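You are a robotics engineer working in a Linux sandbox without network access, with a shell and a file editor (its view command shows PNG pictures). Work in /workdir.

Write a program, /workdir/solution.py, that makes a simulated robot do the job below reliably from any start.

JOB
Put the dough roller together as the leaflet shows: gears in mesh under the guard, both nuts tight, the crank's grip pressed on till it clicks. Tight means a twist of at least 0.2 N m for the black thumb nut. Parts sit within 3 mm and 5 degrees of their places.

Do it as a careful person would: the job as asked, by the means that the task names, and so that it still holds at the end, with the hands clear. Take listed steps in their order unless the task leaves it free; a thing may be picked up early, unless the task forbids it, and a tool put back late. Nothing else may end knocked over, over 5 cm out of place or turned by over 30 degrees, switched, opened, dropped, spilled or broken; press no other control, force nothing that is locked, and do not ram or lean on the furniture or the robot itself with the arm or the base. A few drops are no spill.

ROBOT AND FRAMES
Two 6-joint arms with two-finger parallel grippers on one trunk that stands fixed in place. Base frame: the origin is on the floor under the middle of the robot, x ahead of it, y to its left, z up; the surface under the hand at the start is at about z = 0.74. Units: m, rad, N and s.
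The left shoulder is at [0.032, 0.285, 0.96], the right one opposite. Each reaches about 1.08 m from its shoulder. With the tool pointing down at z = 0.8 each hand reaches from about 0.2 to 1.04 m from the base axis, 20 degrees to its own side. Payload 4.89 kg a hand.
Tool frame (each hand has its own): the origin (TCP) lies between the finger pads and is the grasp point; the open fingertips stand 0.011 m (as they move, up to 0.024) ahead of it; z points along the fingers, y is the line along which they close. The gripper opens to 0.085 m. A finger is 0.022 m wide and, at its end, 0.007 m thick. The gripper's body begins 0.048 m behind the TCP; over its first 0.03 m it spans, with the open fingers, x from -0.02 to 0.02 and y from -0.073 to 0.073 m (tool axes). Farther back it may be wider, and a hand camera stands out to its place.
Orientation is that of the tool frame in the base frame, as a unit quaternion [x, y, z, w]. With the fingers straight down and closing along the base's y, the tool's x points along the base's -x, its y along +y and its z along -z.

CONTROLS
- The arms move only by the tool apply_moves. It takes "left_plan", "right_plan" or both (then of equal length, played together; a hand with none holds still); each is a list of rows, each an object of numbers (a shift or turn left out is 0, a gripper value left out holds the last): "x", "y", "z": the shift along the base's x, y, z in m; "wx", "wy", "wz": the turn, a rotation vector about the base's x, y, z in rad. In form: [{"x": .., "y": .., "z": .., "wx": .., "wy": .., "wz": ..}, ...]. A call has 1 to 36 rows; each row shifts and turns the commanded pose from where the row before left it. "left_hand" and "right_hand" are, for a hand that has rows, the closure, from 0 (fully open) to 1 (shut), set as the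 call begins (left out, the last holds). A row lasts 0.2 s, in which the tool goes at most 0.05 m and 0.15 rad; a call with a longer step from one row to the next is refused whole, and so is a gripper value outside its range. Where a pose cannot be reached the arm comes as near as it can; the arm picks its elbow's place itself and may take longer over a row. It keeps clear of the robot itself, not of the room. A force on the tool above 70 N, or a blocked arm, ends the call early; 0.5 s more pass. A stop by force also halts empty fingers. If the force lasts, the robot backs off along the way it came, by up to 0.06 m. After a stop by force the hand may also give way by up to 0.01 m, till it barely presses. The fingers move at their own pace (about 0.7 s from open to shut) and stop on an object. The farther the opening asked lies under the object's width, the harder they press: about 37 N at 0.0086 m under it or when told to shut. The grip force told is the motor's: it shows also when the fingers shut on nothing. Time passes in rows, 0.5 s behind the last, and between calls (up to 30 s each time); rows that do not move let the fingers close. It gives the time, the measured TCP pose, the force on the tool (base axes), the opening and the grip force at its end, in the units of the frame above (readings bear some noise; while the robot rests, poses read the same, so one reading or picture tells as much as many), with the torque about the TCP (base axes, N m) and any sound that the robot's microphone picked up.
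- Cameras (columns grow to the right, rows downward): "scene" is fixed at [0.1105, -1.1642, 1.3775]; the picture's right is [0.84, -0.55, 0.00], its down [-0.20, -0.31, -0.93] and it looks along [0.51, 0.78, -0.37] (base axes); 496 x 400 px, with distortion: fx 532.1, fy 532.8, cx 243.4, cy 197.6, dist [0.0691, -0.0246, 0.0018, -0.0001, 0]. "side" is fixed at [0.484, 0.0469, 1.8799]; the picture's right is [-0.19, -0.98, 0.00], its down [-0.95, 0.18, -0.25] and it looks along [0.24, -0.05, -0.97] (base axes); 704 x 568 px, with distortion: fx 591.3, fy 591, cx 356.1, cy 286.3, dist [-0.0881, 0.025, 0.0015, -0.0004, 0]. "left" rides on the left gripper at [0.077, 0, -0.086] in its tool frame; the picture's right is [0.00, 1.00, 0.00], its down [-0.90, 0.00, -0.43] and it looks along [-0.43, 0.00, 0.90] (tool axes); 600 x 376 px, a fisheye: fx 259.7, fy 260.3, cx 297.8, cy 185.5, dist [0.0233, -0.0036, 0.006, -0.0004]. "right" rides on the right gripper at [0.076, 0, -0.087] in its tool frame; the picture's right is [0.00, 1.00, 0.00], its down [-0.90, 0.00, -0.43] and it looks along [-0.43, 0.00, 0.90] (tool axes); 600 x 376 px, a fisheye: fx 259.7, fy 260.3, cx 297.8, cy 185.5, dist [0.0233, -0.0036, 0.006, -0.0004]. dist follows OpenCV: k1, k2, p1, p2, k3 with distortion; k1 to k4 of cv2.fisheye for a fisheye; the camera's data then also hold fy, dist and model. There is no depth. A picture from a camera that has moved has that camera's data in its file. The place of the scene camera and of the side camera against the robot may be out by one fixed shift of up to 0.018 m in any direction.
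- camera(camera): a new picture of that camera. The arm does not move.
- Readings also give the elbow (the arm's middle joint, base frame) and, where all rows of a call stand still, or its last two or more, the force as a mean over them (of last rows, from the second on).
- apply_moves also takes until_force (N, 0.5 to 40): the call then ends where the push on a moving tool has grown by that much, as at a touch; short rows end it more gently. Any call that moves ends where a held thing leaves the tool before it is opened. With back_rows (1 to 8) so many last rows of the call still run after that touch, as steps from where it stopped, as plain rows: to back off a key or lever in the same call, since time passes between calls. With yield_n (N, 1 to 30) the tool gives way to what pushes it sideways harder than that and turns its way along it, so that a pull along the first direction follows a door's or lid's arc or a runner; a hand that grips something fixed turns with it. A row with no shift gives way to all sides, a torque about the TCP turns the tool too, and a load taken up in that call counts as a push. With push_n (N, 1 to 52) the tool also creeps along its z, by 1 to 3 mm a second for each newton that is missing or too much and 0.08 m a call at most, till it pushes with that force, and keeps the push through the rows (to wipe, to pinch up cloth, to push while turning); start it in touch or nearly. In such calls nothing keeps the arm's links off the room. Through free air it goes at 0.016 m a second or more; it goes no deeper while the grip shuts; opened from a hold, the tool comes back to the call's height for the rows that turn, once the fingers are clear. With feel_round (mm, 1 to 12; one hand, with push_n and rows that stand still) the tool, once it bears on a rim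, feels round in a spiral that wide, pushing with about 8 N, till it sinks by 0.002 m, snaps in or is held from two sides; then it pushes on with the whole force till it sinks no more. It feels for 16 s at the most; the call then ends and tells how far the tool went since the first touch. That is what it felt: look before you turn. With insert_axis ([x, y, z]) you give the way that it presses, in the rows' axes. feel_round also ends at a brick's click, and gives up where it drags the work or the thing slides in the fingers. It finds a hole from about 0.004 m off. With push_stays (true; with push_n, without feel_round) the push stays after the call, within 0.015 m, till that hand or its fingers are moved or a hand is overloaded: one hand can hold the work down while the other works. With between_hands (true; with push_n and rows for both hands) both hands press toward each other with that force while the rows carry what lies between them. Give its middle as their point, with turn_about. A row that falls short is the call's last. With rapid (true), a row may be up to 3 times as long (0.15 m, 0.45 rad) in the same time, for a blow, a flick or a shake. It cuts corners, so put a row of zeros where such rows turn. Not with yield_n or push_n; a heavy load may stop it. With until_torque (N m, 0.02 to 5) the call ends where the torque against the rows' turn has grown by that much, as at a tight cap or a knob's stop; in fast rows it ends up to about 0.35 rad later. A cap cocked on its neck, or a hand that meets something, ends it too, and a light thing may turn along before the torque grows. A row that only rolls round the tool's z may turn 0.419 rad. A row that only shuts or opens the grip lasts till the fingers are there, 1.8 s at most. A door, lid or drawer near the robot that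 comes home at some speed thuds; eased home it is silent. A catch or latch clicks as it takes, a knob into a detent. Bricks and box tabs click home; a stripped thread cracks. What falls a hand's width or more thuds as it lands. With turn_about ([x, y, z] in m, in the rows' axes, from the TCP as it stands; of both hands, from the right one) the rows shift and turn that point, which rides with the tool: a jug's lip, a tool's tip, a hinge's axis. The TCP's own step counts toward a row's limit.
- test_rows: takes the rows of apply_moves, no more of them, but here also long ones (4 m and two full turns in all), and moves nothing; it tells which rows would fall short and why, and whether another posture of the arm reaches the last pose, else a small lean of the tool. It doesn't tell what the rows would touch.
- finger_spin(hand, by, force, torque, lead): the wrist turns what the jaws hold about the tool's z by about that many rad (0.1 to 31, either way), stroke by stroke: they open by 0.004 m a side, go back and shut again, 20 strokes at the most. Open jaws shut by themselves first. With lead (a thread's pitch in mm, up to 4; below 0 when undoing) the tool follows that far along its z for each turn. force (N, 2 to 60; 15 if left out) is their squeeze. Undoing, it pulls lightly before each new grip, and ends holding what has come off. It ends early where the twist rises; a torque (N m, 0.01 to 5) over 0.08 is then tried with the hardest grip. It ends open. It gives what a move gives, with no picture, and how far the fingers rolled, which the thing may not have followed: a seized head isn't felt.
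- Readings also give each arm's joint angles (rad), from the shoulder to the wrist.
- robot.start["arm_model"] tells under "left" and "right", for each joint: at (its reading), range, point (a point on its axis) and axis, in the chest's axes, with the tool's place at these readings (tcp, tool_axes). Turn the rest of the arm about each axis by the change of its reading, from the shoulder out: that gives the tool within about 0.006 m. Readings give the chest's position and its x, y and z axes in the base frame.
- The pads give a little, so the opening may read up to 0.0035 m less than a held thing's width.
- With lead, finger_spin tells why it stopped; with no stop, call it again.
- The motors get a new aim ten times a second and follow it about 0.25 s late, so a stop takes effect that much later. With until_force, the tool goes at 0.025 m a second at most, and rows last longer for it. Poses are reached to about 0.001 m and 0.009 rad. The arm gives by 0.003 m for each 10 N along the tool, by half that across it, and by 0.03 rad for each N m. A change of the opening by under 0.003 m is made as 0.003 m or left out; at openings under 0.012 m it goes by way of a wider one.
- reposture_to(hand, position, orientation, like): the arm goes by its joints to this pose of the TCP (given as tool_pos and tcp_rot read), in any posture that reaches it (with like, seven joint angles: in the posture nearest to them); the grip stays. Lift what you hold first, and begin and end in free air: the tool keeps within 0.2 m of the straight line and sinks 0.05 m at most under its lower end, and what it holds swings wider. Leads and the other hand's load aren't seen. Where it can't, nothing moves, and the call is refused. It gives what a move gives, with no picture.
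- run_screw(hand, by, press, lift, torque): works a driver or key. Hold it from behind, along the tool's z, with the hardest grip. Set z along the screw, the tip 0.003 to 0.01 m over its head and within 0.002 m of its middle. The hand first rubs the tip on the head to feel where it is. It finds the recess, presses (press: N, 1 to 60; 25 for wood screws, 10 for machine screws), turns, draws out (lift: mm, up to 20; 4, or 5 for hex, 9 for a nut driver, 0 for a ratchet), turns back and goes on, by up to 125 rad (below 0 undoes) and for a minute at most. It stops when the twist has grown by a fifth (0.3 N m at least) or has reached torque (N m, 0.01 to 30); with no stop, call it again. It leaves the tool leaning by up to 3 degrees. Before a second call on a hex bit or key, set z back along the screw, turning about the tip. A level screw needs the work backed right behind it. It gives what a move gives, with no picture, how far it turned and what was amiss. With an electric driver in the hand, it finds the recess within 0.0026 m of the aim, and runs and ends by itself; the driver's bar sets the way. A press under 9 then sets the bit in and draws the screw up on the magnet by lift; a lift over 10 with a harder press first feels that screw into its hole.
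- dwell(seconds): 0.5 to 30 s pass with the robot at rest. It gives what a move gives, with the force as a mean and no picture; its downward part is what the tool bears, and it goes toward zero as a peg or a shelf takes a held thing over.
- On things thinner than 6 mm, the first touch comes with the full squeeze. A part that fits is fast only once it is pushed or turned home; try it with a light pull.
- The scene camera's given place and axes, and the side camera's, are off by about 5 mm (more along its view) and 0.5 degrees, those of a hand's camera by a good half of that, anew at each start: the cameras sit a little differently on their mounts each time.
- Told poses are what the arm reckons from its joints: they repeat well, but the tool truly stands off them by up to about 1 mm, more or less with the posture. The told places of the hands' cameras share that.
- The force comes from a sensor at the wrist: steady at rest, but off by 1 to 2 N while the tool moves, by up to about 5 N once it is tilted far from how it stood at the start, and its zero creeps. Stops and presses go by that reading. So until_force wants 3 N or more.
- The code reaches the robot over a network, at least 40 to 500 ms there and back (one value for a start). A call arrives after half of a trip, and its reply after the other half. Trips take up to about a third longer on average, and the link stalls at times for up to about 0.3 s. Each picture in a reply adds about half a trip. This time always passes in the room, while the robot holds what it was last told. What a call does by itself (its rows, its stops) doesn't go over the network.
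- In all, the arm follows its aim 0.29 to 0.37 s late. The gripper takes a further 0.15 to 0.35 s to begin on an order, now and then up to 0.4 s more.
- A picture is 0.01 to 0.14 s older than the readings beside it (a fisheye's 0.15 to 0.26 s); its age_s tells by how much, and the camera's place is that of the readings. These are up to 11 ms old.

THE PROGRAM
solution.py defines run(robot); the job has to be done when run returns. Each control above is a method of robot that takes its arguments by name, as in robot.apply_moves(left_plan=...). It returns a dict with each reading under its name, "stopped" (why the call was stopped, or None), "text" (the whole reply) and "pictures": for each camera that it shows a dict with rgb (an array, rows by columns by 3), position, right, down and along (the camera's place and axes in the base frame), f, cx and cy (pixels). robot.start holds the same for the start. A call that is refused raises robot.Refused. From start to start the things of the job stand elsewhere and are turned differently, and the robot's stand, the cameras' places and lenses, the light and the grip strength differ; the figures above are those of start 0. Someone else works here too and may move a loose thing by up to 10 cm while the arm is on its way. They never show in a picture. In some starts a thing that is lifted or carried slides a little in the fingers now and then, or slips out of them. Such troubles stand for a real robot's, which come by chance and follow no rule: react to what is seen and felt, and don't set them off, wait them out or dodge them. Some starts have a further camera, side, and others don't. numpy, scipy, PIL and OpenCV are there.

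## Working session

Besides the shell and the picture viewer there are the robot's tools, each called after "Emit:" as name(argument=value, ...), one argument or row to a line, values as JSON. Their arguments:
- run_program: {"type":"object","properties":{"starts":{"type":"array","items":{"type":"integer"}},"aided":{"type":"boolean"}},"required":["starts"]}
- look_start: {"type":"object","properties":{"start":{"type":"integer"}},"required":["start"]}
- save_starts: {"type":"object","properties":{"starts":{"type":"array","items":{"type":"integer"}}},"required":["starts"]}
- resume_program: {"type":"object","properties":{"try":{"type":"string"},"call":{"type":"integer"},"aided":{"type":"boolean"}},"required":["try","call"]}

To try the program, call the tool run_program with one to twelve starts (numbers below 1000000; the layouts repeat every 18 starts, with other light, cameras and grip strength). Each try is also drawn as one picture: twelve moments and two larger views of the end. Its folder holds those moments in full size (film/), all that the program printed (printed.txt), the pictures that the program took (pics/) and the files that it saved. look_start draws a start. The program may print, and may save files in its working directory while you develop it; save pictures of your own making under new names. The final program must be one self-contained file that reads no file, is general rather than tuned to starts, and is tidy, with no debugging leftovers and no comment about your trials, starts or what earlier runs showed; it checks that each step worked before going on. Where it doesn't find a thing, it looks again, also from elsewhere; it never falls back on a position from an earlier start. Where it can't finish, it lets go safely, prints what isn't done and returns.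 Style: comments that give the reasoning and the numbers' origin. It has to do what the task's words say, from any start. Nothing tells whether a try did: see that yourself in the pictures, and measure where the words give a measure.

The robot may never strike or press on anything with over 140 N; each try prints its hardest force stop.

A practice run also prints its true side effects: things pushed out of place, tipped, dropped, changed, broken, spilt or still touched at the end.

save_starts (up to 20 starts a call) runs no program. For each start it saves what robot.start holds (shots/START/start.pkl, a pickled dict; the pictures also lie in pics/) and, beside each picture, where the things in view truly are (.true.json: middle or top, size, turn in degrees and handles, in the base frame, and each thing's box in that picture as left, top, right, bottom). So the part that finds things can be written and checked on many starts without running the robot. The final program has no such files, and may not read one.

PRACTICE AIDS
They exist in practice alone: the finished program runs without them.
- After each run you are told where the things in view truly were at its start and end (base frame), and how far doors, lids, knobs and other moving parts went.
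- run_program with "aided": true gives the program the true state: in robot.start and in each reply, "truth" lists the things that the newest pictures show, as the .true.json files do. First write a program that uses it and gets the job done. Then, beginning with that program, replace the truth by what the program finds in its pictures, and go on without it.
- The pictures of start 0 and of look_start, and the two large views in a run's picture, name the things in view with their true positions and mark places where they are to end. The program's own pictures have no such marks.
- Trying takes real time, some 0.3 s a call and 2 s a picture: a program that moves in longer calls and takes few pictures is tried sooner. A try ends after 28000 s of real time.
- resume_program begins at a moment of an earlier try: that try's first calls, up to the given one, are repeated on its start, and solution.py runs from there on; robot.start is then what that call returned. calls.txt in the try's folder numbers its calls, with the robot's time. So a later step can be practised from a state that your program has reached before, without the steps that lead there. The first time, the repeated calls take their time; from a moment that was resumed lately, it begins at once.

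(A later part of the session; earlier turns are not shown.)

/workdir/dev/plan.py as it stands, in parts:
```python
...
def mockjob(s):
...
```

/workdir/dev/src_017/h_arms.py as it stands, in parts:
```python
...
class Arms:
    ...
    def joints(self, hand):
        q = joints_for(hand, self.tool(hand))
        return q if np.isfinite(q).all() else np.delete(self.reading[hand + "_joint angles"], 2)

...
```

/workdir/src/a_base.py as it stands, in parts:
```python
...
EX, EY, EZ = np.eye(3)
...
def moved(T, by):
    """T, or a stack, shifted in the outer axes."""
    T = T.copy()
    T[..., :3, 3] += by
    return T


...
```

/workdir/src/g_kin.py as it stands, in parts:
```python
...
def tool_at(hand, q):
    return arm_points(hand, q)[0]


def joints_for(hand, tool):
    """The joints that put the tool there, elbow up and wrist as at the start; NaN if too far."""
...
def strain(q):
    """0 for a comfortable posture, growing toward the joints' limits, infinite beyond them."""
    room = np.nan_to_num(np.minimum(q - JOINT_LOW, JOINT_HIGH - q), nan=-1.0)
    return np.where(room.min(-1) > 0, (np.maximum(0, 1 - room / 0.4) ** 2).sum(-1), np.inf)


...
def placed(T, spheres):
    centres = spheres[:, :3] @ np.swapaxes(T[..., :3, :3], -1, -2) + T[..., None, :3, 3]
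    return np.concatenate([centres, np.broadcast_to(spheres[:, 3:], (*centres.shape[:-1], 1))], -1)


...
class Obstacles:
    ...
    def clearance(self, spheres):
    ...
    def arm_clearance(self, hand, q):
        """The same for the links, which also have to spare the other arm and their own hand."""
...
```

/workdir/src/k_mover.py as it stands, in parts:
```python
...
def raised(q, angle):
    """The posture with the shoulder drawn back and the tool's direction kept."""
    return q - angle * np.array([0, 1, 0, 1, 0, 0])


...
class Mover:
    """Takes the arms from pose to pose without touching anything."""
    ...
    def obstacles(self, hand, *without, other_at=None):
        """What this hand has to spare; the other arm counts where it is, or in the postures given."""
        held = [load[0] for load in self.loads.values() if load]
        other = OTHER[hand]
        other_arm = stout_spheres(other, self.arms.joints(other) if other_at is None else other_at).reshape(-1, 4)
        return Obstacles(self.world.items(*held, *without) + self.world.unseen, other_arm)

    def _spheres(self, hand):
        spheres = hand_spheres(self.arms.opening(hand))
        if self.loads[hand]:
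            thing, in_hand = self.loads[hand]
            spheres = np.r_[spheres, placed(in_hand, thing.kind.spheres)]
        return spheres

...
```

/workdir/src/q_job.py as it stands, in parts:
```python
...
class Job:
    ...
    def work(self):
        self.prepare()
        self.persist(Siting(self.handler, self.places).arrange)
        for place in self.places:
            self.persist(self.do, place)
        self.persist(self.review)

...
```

```bash
cd /workdir && cat dev/ed.py dev/plan.py dev/core.py dev/lv.py dev/lg.sh dev/sh.py dev/truth.py; cat dev/dry_a.txt dev/dry_b.txt
```

```text
def ed(f,*pairs):
    p=f if '/' in f else [x for x in __import__('glob').glob('/workdir/src/*.py') if x.split('/')[-1].startswith(f)][0];s=open(p).read()
    for a,b in zip(pairs[::2],pairs[1::2]):
        assert s.count(a)==1,(s.count(a),a);s=s.replace(a,b)
    open(p,'w').write(s)
exec(open('/workdir/dev/mock.py').read())
import time,sys
LEAF={0:(1.08,.23,-4),1:(.93,.23,-5),2:(1.06,.33,-2),3:(.465,-.244,177),4:(1.11,.52,2),5:(.84,.33,0),6:(1.,.4,-1),7:(.88,.425,0),8:(.792,.446,-3),13:(1.12,.19,1)}
def mockjob(s):
    r=Mock(s);J=Job(r);W=J.world;K=J.kinds;W.unseen=[]
    for t in r.start['truth']:
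        k,T=truth_pose(K,t)
        if k is K.grip: T=shift(*T[:3,3])@turn(EZ,171)@pose(T[:3,:3]); T=moved(T,np.r_[t['centre'][:2]-apply(T,k.shape.middle)[:2],0])
        if k and k is not K.board: W.things.append(Thing(k,T))
    d,t,p=(W.all(k)[0].pose for k in(K.drive,K.top,K.plate));F=W.frame.pose
    W.things.append(Thing(K.rack,pose(d[:3,:3],(*(d[:2,3]+t[:2,3])/2,.74))))
    b=max((p@S@shift(.045) for S in K.plate.turns),key=lambda T:np.linalg.norm(T[:2,3]-F[:2,3]));W.things.append(Thing(K.board,pose(b[:3,:3],(*b[:2,3],.74))))
    x,y,a=LEAF.get(s,(F[0,3]+.3,F[1,3]+.27,0));W.things.append(Thing(K.leaflet,shift(x,y,.74)@turn(EZ,a)@K.leaflet.first_rest))
    W.mark_bounds()
    for h in HANDS: J.arms.slide(h,moved(J.arms.aim[h],(0,0,max(0,1.12-J.arms.aim[h][2,3]))),.04)
    return r,J
def yaw(T): return round(np.degrees(np.arctan2(T[1,0],T[0,0])))
def topview(W,extra=()):
    im=np.full((500,700,3),255,np.uint8);P=lambda p:np.c_[350-p[:,1]*450,560-p[:,0]*450].astype(np.int32)
    for sh,T,c in [(t.kind.shape,t.pose,(0,0,0)) for t in W.things]+list(extra):
        for so in sh.solids: cv2.polylines(im,[cv2.convexHull(P(apply(T,so.corners)))],True,c)
    return im
if __name__=='__main__':
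  ims=[]
  for s in map(int,sys.argv[1:]):
    t0=time.time();r,J=mockjob(s);W=J.world;S=Siting(J.handler,J.places);F=W.frame.pose
    starts=[Stop(t.kind,t.pose,W.items(t)) for t in W.loose];c0=S._work_cost(F,starts)
    try: site=S.choose()
    except Setback as e: print(s,e);site=None
    if site is None: print(s,F[:2,3],yaw(F),'stay',c0,round(time.time()-t0,1));ims.append(topview(W));continue
    c,path,hit=S._route(site)
    print(s,F[:2,3],yaw(F),round(c0,1),'->',site[:2,3],yaw(site),round(S._work_cost(site,starts),1),'lift',round(path[1][2,3]-.74,3),[t.kind.name for t in hit],round(time.time()-t0,1))
    ims.append(topview(W,[(W.frame.kind.shape,site,(0,0,255))]))
  sheet([cv2.resize(i,(490,350),interpolation=cv2.INTER_AREA) for i in ims],3)
import glob,pickle,json
L=lambda *a:None
for _f in sorted(x.split('/')[-1][:-3] for x in glob.glob('/workdir/src/*.py')): exec(compile(open(f'/workdir/src/{_f}.py').read(),_f,'exec'))
def tool_of(r,h): return pose(Rotation.from_quat(r[h+'_tcp_rot']).as_matrix(),r[h+'_tool_pos'])
S0=pickle.load(open('/workdir/shots/0/start.pkl','rb'))
NOM={h:inverse(tool_of(S0,h))@View(h,S0['pictures'][h],{}).told for h in HANDS}
def loadv(fn,mounts):
    p,r=pickle.load(open(fn,'rb')); tag=fn.split('/')[-1][:-4]
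    h='right' if tag[:2] in('gd','bd') or tag in('t_top','t_c','pl_top') else 'left'
    v=View(h,p,mounts,None,.085); v.tool=v.told@inverse(NOM[h]); v.tag=tag; return v
def overlay(v,items,target=None,span=None,N=600,others=(),gamma=.75,up=None):
    eye=v.camera[:3,3]
    if target is None: target=apply(items[0][1],items[0][0].middle)
    if span is None: span=items[0][0].radius*2.3
    d=unit(target-eye)
    if up is None: up=EZ if d[2]>-.95 else EX
    r=unit(np.cross(d,up)); dn=np.cross(d,r); g=(np.arange(N)-N/2+.5)*span/N
    uv=v.project(target+g[None,:,None]*r+g[:,None,None]*dn).astype(np.float32)
    im=cv2.remap(v.rgb,uv[...,0],uv[...,1],cv2.INTER_CUBIC); im=np.ascontiguousarray((255*(im/255.)**gamma).astype(np.uint8)[...,::-1])
    for k,(sh,T) in enumerate(items):
        P,_=v.visible_edges(sh,T,[o for o in list(items)+list(others) if o[1] is not T]); Y=apply(T,P)-eye
        s=np.linalg.norm(target-eye)/np.maximum(Y@d,1e-3); q=np.c_[(Y@r)*s,(Y@dn)*s]*N/span+N/2-.5
        for x in q[(np.abs(q)<2*N).all(1)]: cv2.circle(im,tuple(int(a) for a in x*16),17,[(0,255,0),(255,0,255),(0,0,255),(255,255,0)][k%4],-1,cv2.LINE_AA,4)
    cv2.putText(im,getattr(v,'tag',''),(5,18),0,.6,(0,255,255),2); return im
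def sheet(ims,cols,fn='m.png'):
    ims=list(ims)
    while len(ims)%cols: ims.append(np.zeros_like(ims[0]))
    cv2.imwrite('/workdir/dev/'+fn,np.vstack([np.hstack(ims[i:i+cols]) for i in range(0,len(ims),cols)]))

np.set_printoptions(precision=2,suppress=True,linewidth=170)
def truth_pose(K,t):
    n=t['name'];c=np.array(t['centre']);Z=lambda a:shift(c[0],c[1],.74)@turn(EZ,t['yaw']+a)
    if 'frame' in n:return K.frame,Z(0)@K.frame.first_rest
    if 'bronze' in n:return K.bronze,Z(0)@K.bronze.first_rest
    if 'keeper' in n:return K.keeper,Z(0)@K.keeper.first_rest
    if 'thumb' in n:return K.nut,Z(0)@K.nut.first_rest
    if 'dough' in n:return K.table,Z(0)@K.table.first_rest
    if 'top plate' in n:return K.plate,Z(0)@K.plate.first_rest
    if 'roller crank' in n:return K.crank,Z(180)@K.crank.first_rest
    if 'guard' in n:return K.guard,Z(0)@K.guard.rests[0 if t['tilt']<45 else 1]
    if 'walnut' in n:return K.grip,Z(0)@K.grip.first_rest
    if 'long' in n:return K.drive,Z(-156)@K.drive.first_rest
    if 'short' in n:return K.top,Z(-159)@K.top.first_rest
    if 'board' in n and t['size'][0]>.2:return K.board,Z(0)@K.board.first_rest
    return None,None
exec(open('/workdir/dev/core.py').read())
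import sys,os
from PIL import Image
K=Kinds();KN={k.name:k for k in vars(K).values() if isinstance(k,Kind)}
def rundir(r): return glob.glob(f'/workdir/runs/{r}')[0] if glob.glob(f'/workdir/runs/{r}') else glob.glob(f'/workdir/runs/{r}*')[0]
def load(r,n,off=0):
    d=rundir(r);hand,tool,op,st=pickle.load(open(f'{d}/v_{n:03d}.pkl','rb'))
    vs=sorted(int(f.split('_')[-1][:-4]) for f in glob.glob(d+'/v_*.pkl'));ps=sorted((f for f in glob.glob(d+'/pics/*t.json') if '/000_' not in f and 'true' not in f),key=lambda f:int(f.split('/')[-1].split('_')[0]))
    f=ps[len(ps)-len(vs)+vs.index(n)];p=json.load(open(f));p['rgb']=np.array(Image.open(f[:-4]+'png').convert('RGB'))
    v=View(hand,p,st['mounts'],tool,op);v.tag=str(n);v.n=n
    W=World.__new__(World);W.kinds=K;W.things=[];W.unseen=[];W.bounds=st['bounds']
    for nm,T,seat,f in st['things']:
        t=Thing(KN[nm],T);t.seat=seat;W.things.append(t)
    v.known=W.items();v.load=st['loads'][hand] and (W.things[st['loads'][hand][0]],st['loads'][hand][1])
    return v,W

def raw(r,*ns,cols=3):
    ims=[]
    for n in ns:
        im=np.ascontiguousarray(load(r,n)[0].rgb[...,::-1]);cv2.putText(im,str(n),(5,18),0,.6,(0,255,255),2);ims.append(im)
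    sheet(ims,min(cols,len(ims)))
def tw(A,B,ax=None):
    ax=A[:3,:3] if ax is None else ax
    return twist_between(A,B)@np.kron(np.eye(2),ax)*[1e3,1e3,1e3,57.3,57.3,57.3]
#!/bin/sh
# lg.sh RUN FROM TO : the log without the routine lines
awk -v a=${2:-0} -v b=${3:-99999} '{n=substr($1,2)+0} n>=a&&n<=b' $( [ -d /workdir/runs/$1 ] && echo /workdir/runs/$1/log.txt || ls /workdir/runs/$1*/log.txt | head -1) | grep -v "apply [0-9]* {'.*_hand'" | grep -v "{'until_force': \(7.0\|20\)}.* w[0-9.]*  $" | sed 's/the force on the tool changed by as much as was asked.*/FORCE/; s/until_force/uf/; s/  */ /g' | cut -c1-${4:-210}
import sys,glob,cv2,numpy as np
# sh.py RUN cols n n n ... : overlays (o_N) or, with prefix p, raw pictures
run=glob.glob(f'/workdir/runs/{sys.argv[1]}*')[0];cols=int(sys.argv[2]);ims=[]
for a in sys.argv[3:]:
    if a[0]=='p': fs=glob.glob(f'{run}/pics/{int(a[1:]):03d}_*.png')
    else: fs=sorted(glob.glob(f'{run}/o_{int(a):03d}_*.jpg'))[-1:]
    ims+=[cv2.imread(f) for f in fs]
H=max(i.shape[0] for i in ims);Wd=max(i.shape[1] for i in ims)
ims=[cv2.copyMakeBorder(i,0,H-i.shape[0],0,Wd-i.shape[1],0) for i in ims]
while len(ims)%cols: ims.append(0*ims[0])
cv2.imwrite('/workdir/dev/m.png',np.vstack([np.hstack(ims[i:i+cols]) for i in range(0,len(ims),cols)]))
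import json,glob,numpy as np
def things(i):
    out=[]
    for c in ['side','scene','left','right']:
        try: d=json.load(open(f'/workdir/shots/{i}/pics/000_{c}.true.json'))
        except Exception: continue
        for t in d['things']:
            if not any(o['name']==t['name'] and o['centre']==t['centre'] for o in out): out.append(t)
    return sorted(out,key=lambda t:t['name'])
if __name__=='__main__':
    T=[things(i) for i in range(18)]
    names=sorted({t['name'] for x in T for t in x})
    for n in names:
        print(n,{tuple(t['size']) for x in T for t in x if t['name']==n},{k for x in T for t in x if t['name']==n for k in t}-{'name','centre','size','yaw','tilt','foot_top_z','box'})
        print('   ',' | '.join(f"{i}:"+';'.join(f"{t['centre'][0]:.2f},{t['centre'][1]:.2f},{t['yaw']:.0f}"+(f",t{t['tilt']}" if t['tilt'] else '') for t in x if t['name']==n) for i,x in enumerate(T)))
    print([[t['foot_top_z'] for t in x if 'frame' in t['name']] for x in T])
0 256 103 793s cpu21 fra:l10 fra:r20 rol:l8(s92,26)>8 blo:r0(s74,26)>0 blo:l0(s97,26)>0 rol:l8(s92,26)>8 kee:r0(s74,26)>0 kee:r15(s116,20)>15 gua:r0(s84,26)>0 pla:r0(s43,26)>0 nut:l0(s98,26)>0 nut:l0(s98,26)>0 tab:r0(s74,26)>0 tab:r0(s73,32)>0 cra:l30(s111,26)(NOSIDE no camera ca)>60 FAIL no hand can bring the crank grip to its place do fill
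1 278 108 810s cpu19 rol:l8(s101,26)>8 blo:r0(s72,26)>0 blo:r30(s131,20)>30 rol:l8(s96,26)>8 kee:r0(s72,26)>0 kee:r15(s116,20)>15 gua:r0(s83,26)>0 pla:r0(s84,26)>0 nut:l0(s44,26)>0 nut:l0(s97,26)>0 tab:r0(s72,26)>0 tab:r0(s74,32)>0 cra:l45(s104,26)(s84,26)>45 gri:l11(s83,38)(s83,38)>15 push:l0
2 325 119 951s cpu20 rol:l8(s101,26)>8 blo:r0(s75,26)>0 blo:r15(s98,26)>15 rol:l8(s101,26)>8 kee:r0(s75,26)>0 kee:r15(s42,20)>15 gua:r15(s61,26)>15 pla:r0(s99,26)>0 nut:l0(s46,26)>0 nut:l0(s46,26)>0 tab:r0(s75,26)>0 tab:l30>30 tab:l0(s75,26)>0 cra:l0>0 cra:r30(s60,26)(NOSIDE no camera ca)>60 gri:l4>4 gri:r11(s84,38)(s84,38)>15 push:r0
3 175 65 539s cpu19 fra:l10 fra:r0 rol:r8(s38,32)>8 blo:l0(s80,26)>0 blo:l0(s80,26)>0 rol:r8(s38,32)>8 kee:l0(s80,26)>0 kee:l0(s80,26)>0 gua:l0(s86,32)>0 pla:l0(s39,26)>0 nut:r45 FAIL there is no free way for the arm do fill set_down go route
4 330 119 983s cpu20 rol:l8(s100,26)>8 blo:l0(s67,26)>0 blo:l0(s67,26)>0 rol:l8(s100,26)>8 kee:l0(s67,26)>0 kee:r0>0 kee:l0(s67,26)>0 gua:l0(s81,26)>0 pla:l0(s48,26)>0 nut:l0(s49,26)>0 nut:l0(s49,26)>0 tab:r15(s85,32)>15 tab:r0>0 tab:l0(s79,32)>0 cra:l0>0 cra:r30(s65,26)(NOSIDE no camera ca)>60 gri:r11(s96,44)(s96,44)>21 push:l15
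5 314 118 904s cpu20 fra:l0 fra:r10 rol:l17(s103,26)>17 blo:l0(s101,26)>0 blo:r0(s63,26)>0 rol:l8(s77,26)>8 kee:r0(s79,26)>0 kee:r15(s114,20)>15 gua:r30>60 gua:r0(s79,26)>0 pla:r0(s81,26)>0 nut:l0(s92,26)>0 nut:l0(s92,26)>0 tab:r0(s79,26)>0 tab:r0(s82,32)>0 cra:l45(s113,26)(s95,26)>45 gri:l4(s97,32)(s97,32)>30 push:l0
6 306 113 899s cpu19 fra:l10 fra:r0 rol:l8(s90,26)>8 blo:r0(s96,26)>0 blo:l15(s81,32)>15 rol:l8(s90,26)>8 kee:r0(s96,26)>0 kee:r0(s96,26)>0 gua:r15(s109,26)>15 pla:r0(s54,26)>0 nut:l0(s99,26)>0 nut:l0(s99,26)>0 tab:l15(s108,26)>15 tab:r15(s92,26)>15 cra:l30(s121,26)(NOSIDE no camera ca)>60 gri:l11(s84,38)(s84,38)>15 push:l0
7 300 112 907s cpu22 rol:l8(s100,26)>8 blo:l0(s99,26)>0 blo:r0(s71,26)>0 rol:l8(s100,26)>8 kee:l0(s99,26)>0 kee:l15(s74,26)>15 gua:l0(s83,26)>0 pla:r30(s122,20)>30 nut:l0(s46,26)>0 nut:l0(s46,26)>0 tab:l15(s98,26)>15 tab:r0(s89,26)>0 cra:l0>0 cra:l45(s49,26)(s72,26)>45 gri:l4(s96,32)(s96,32)>30 push:l0
8 303 112 917s cpu22 rol:l8(s95,26)>8 blo:l0(s73,26)>0 blo:r0(s101,26)>0 rol:l8(s95,26)>8 kee:r0(s98,26)>0 kee:r0(s98,26)>0 gua:l0(s84,26)>0 pla:r0(s84,32)>0 nut:l0(s93,26)>0 nut:l15>15 nut:l0(s93,26)>0 tab:l0(s73,26)>0 tab:r0(s73,26)>0 cra:l45(s48,26)(s71,26)>45 gri:l4(s7,44)(s7,38)>30 push:r0
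9 303 111 880s cpu21 rol:l8(s102,26)>8 blo:l0(s77,26)>0 blo:r15(s61,20)>15 rol:l8(s102,26)>8 kee:r15(s92,26)>15 kee:r15(s69,26)>15 gua:r15(s64,26)>15 pla:r0n(s102,26)>0 nut:l0(s42,26)>0 nut:l0(s47,26)>0 tab:r0(s69,26)>0 tab:r0(s77,26)>0 cra:r30(s69,26)(NOSIDE no camera ca)>60 gri:l4>4 gri:r11(s84,38)(s84,38)>15 push:r0
10 302 113 878s cpu18 fra:l10 fra:r0 rol:l8(s83,26)>8 blo:r0(s77,26)>0 blo:l0(s99,26)>0 rol:l8(s83,26)>8 kee:r0(s77,26)>0 kee:r0(s99,26)>0 gua:r0(s82,26)>0 pla:l0(s96,26)>0 nut:l0(s96,26)>0 nut:l0(s96,26)>0 tab:l15(s81,32)>15 tab:r0(s90,26)>0 cra:l30(s69,26)(NOSIDE no camera ca)>60 gri:l11(s92,44)(s92,44)>15 push:l0
11 296 111 899s cpu17 rol:l8(s77,26)>8 blo:r0(s71,26)>0 blo:r15(s94,26)>15 rol:l8(s50,26)>8 kee:r0(s71,26)>0 kee:r15(s94,26)>15 gua:r0(s83,26)>0 pla:r15(s113,20)>15 nut:r0(s46,26)>0 nut:l0(s99,26)>0 tab:r0(s75,32)>0 tab:r15(s94,26)>15 cra:r0>0 cra:l30(s112,26)(NOSIDE no camera ca)>60 gri:l11(s84,38)(s84,38)>15 push:l0
12 341 121 1001s cpu19 fra:l20 fra:r20 rol:l8(s101,26)>8 blo:l0(s97,26)>0 blo:r0(s75,26)>0 rol:l8(s101,26)>8 kee:l0(s97,26)>0 kee:r15(s116,20)>15 gua:r30>60 gua:l0(s85,26)>0 pla:r0(s99,26)>0 nut:l0(s45,26)>0 nut:l0(s43,26)>0 tab:r15(s78,32)>15 tab:r30(s109,26)>30 cra:l0>0 cra:r30(s112,26)(NOSIDE no camera ca)>60 gri:l4(s72,32)(s72,32)>30 push:l0
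13 322 116 958s cpu20 fra:l10 fra:r0 rol:l8(s75,26)>8 blo:l0(s77,26)>0 blo:r0(s99,26)>0 rol:l8(s75,26)>8 kee:r0(s69,26)>0 kee:r15>15 kee:l15(s82,20)>15 gua:r0(s82,26)>0 pla:r0(s41,26)>0 nut:l0(s99,26)>0 nut:l0(s99,26)>0 tab:r0(s77,26)>0 tab:r15(s91,26)>15 cra:l30(s122,26)(NOSIDE no camera ca)>60 gri:l11(s85,38)(NOSIDE no camera ca)>15 push:l0
14 291 111 855s cpu18 rol:l8(s82,26)>8 blo:r0(s76,26)>0 blo:r15(s69,26)>15 rol:l8(s41,26)>8 kee:r0(s76,26)>0 kee:r15(s80,26)>15 gua:r0(s85,26)>0 pla:r0(s45,26)>0 nut:l0>0 nut:r0(s43,26)>0 nut:l0(s96,26)>0 tab:r0(s76,32)>0 tab:r0(s76,26)>0 cra:l30(s70,26)(NOSIDE no camera ca)>60 gri:l11(s84,38)(s84,38)>15 push:l0
15 288 111 851s cpu18 rol:l0(s44,26)>0 blo:r0(s74,26)>0 blo:l0(s73,26)>0 rol:l15(s44,26)>0 kee:r0(s74,26)>0 kee:r15(s97,26)>15 gua:r0(s84,26)>0 pla:r0(s44,26)>0 nut:r0(s44,26)>0 nut:l0(s97,26)>0 tab:r0(s73,32)>0 tab:r0(s74,26)>0 cra:l0>0 cra:l30(s58,26)(NOSIDE no camera ca)>60 gri:l11(s95,44)(s95,44)>15 push:l0
16 279 107 814s cpu20 rol:l8(s78,26)>8 blo:r0(s71,26)>0 blo:r0(s71,26)>0 rol:l8(s92,26)>8 kee:r0(s71,26)>0 kee:r15(s94,26)>15 gua:r0(s83,26)>0 pla:r45n(s68,20)>45 nut:l0(s98,26)>0 nut:l0(s98,26)>0 tab:r0(s75,26)>0 tab:r0(s71,26)>0 cra:l30(s112,26)(NOSIDE no camera ca)>60 gri:l18n(s70,32)(s70,32)>33 push:l0
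17 248 96 739s cpu25 rol:l8(s92,26)>8 blo:l0(s42,26)>0 blo:r0(s101,26)>0 rol:l8(s92,26)>8 kee:r15(s86,26)>15 kee:r0(s99,26)>0 gua:r0(s77,26)>0 pla:r0(s91,26)>0 nut:l0(s99,26)>0 nut:l15>15 nut:l0(s95,26)>0 tab:l0(s69,26)>0 tab:r0>0 tab:l0(NOSIDE no camera ca)>0 FAIL no hand can bring the crank to its place do fill
```

```bash
cd /workdir && ls runs | tail -8; ls runs/017_start3 | grep -v "^[ovs]_" ; cat runs/017_start3/printed.txt | tail -20; cat > dev/t1.py <<'E'
import sys;sys.argv=sys.argv[:1]
exec(open('/workdir/dev/dry.py').read().split("if __name__=='__main__':\n  for s")[0])
_r=Mover.route
def route(s,hand,goal):
    try: return _r(s,hand,goal)
    except Setback:
        q=s.arms.joints(hand);ob=s.obstacles(hand);sp=s._spheres(hand)
        print('from',q,'to',goal,tool_at(hand,goal),strain(q),strain(goal))
        for x in (q,goal):
            print(ob.clearance(placed(tool_at(hand,x),sp)),ob.arm_clearance(hand,x))
            for a in (0.05,.1,.2,.3):
                y=raised(x,a);print('  raised',a,y,strain(y),ob.clearance(placed(tool_at(hand,y),sp)),ob.arm_clearance(hand,y),placed(tool_at(hand,y),sp)[:,2].min())
            for a in (0.03,.06,.1,.14):
                y=joints_for(hand,moved(tool_at(hand,x),a*EZ));print('  up',a,y,strain(y),ob.clearance(placed(tool_at(hand,y),sp)),ob.arm_clearance(hand,y))
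        raise
Mover.route=route
r,J=mockjob(3)
try: J.work()
except Setback as e: print(e,*LOG)
E
python3 dev/t1.py
```

```text
016_start7
017_start19
017_start2
017_start3
017_start5
017_start6
017_start8
018_start8
calls.txt
film
film.png
log.txt
pics
printed.txt
solution.py
Stopped: the guard is nowhere to be seen. Not done: guard, top plate, thumb nut at the gears' end, thumb nut at the crank's end, dough table, dough table, crank, crank's grip.
calls 897 setbacks ['stopped in row 7 (left hand): the held thing left ', 'stopped in row 10 (left hand): the force on the to', 'stopped in row 10 (left hand): the held thing left', 'the guard is nowhere to be seen', 'the guard is nowhere to be seen', 'the guard is nowhere to be seen', 'the guard is nowhere to be seen']
from [-0.41  0.79  1.49  2.07  0.81 -1.87] to [ 0.57  0.65  2.28  3.65  1.24 -0.35] [[-0.35 -0.87  0.35  0.42]
 [-0.61  0.5   0.61  0.07]
 [-0.71 -0.   -0.71  0.81]
 [ 0.    0.    0.    1.  ]] 0.0 0.0
0.043000042 0.06
  raised 0.05 [-0.41  0.74  1.49  2.02  0.81 -1.87] 0.0 0.06 0.06 0.8148533619561675
  raised 0.1 [-0.41  0.69  1.49  1.97  0.81 -1.87] 0.0 0.06 0.06 0.8445225928007402
  raised 0.2 [-0.41  0.59  1.49  1.87  0.81 -1.87] 0.0 0.06 0.06 0.9030126762398111
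  raised 0.3 [-0.41  0.49  1.49  1.77  0.81 -1.87] 0.0 0.06 0.06 0.9598858367377677
  up 0.03 [-0.41  0.74  1.48  2.01  0.81 -1.87] 0.0 0.06 0.06
  up 0.06 [-0.41  0.7   1.47  1.96  0.81 -1.87] 0.0 0.06 0.06
  up 0.1 [-0.41  0.65  1.44  1.88  0.81 -1.87] 0.0 0.06 0.06
  up 0.14 [-0.41  0.61  1.4   1.79  0.81 -1.87] 0.0 0.06 0.06
0.027839009 0.021945443
  raised 0.05 [ 0.57  0.6   2.28  3.6   1.24 -0.35] 0.0 0.019137241 0.017360192 0.8020372221684494
  raised 0.1 [ 0.57  0.55  2.28  3.55  1.24 -0.35] 0.0 0.011625618 0.0078195855 0.8191409654238427
  raised 0.2 [ 0.57  0.45  2.28  3.45  1.24 -0.35] 0.0 0.005271893 0.0037307963 0.8533769539778596
  raised 0.3 [ 0.57  0.35  2.28  3.35  1.24 -0.35] 0.0 0.0055927373 0.008860078 0.8873658909811107
  up 0.03 [ 0.57  0.56  2.29  3.57  1.24 -0.35] 0.0 0.015300628 0.011555415
  up 0.06 [ 0.57  0.47  2.29  3.48  1.24 -0.35] 0.0 0.007831182 0.0052712485
  up 0.1 [ 0.57  0.36  2.27  3.36  1.24 -0.35] 0.0 0.0046548843 0.006512258
  up 0.14 [ 0.57  0.25  2.25  3.23  1.24 -0.35] 0.0 0.007985959 0.026563365
there is no free way for the arm fra:l10 fra:r0 rol:r8>8 blo:l0>0 blo:l0>0 rol:r8>8 kee:l0>0 kee:l0>0 gua:l0>0 pla:l0>0 nut:r45
```

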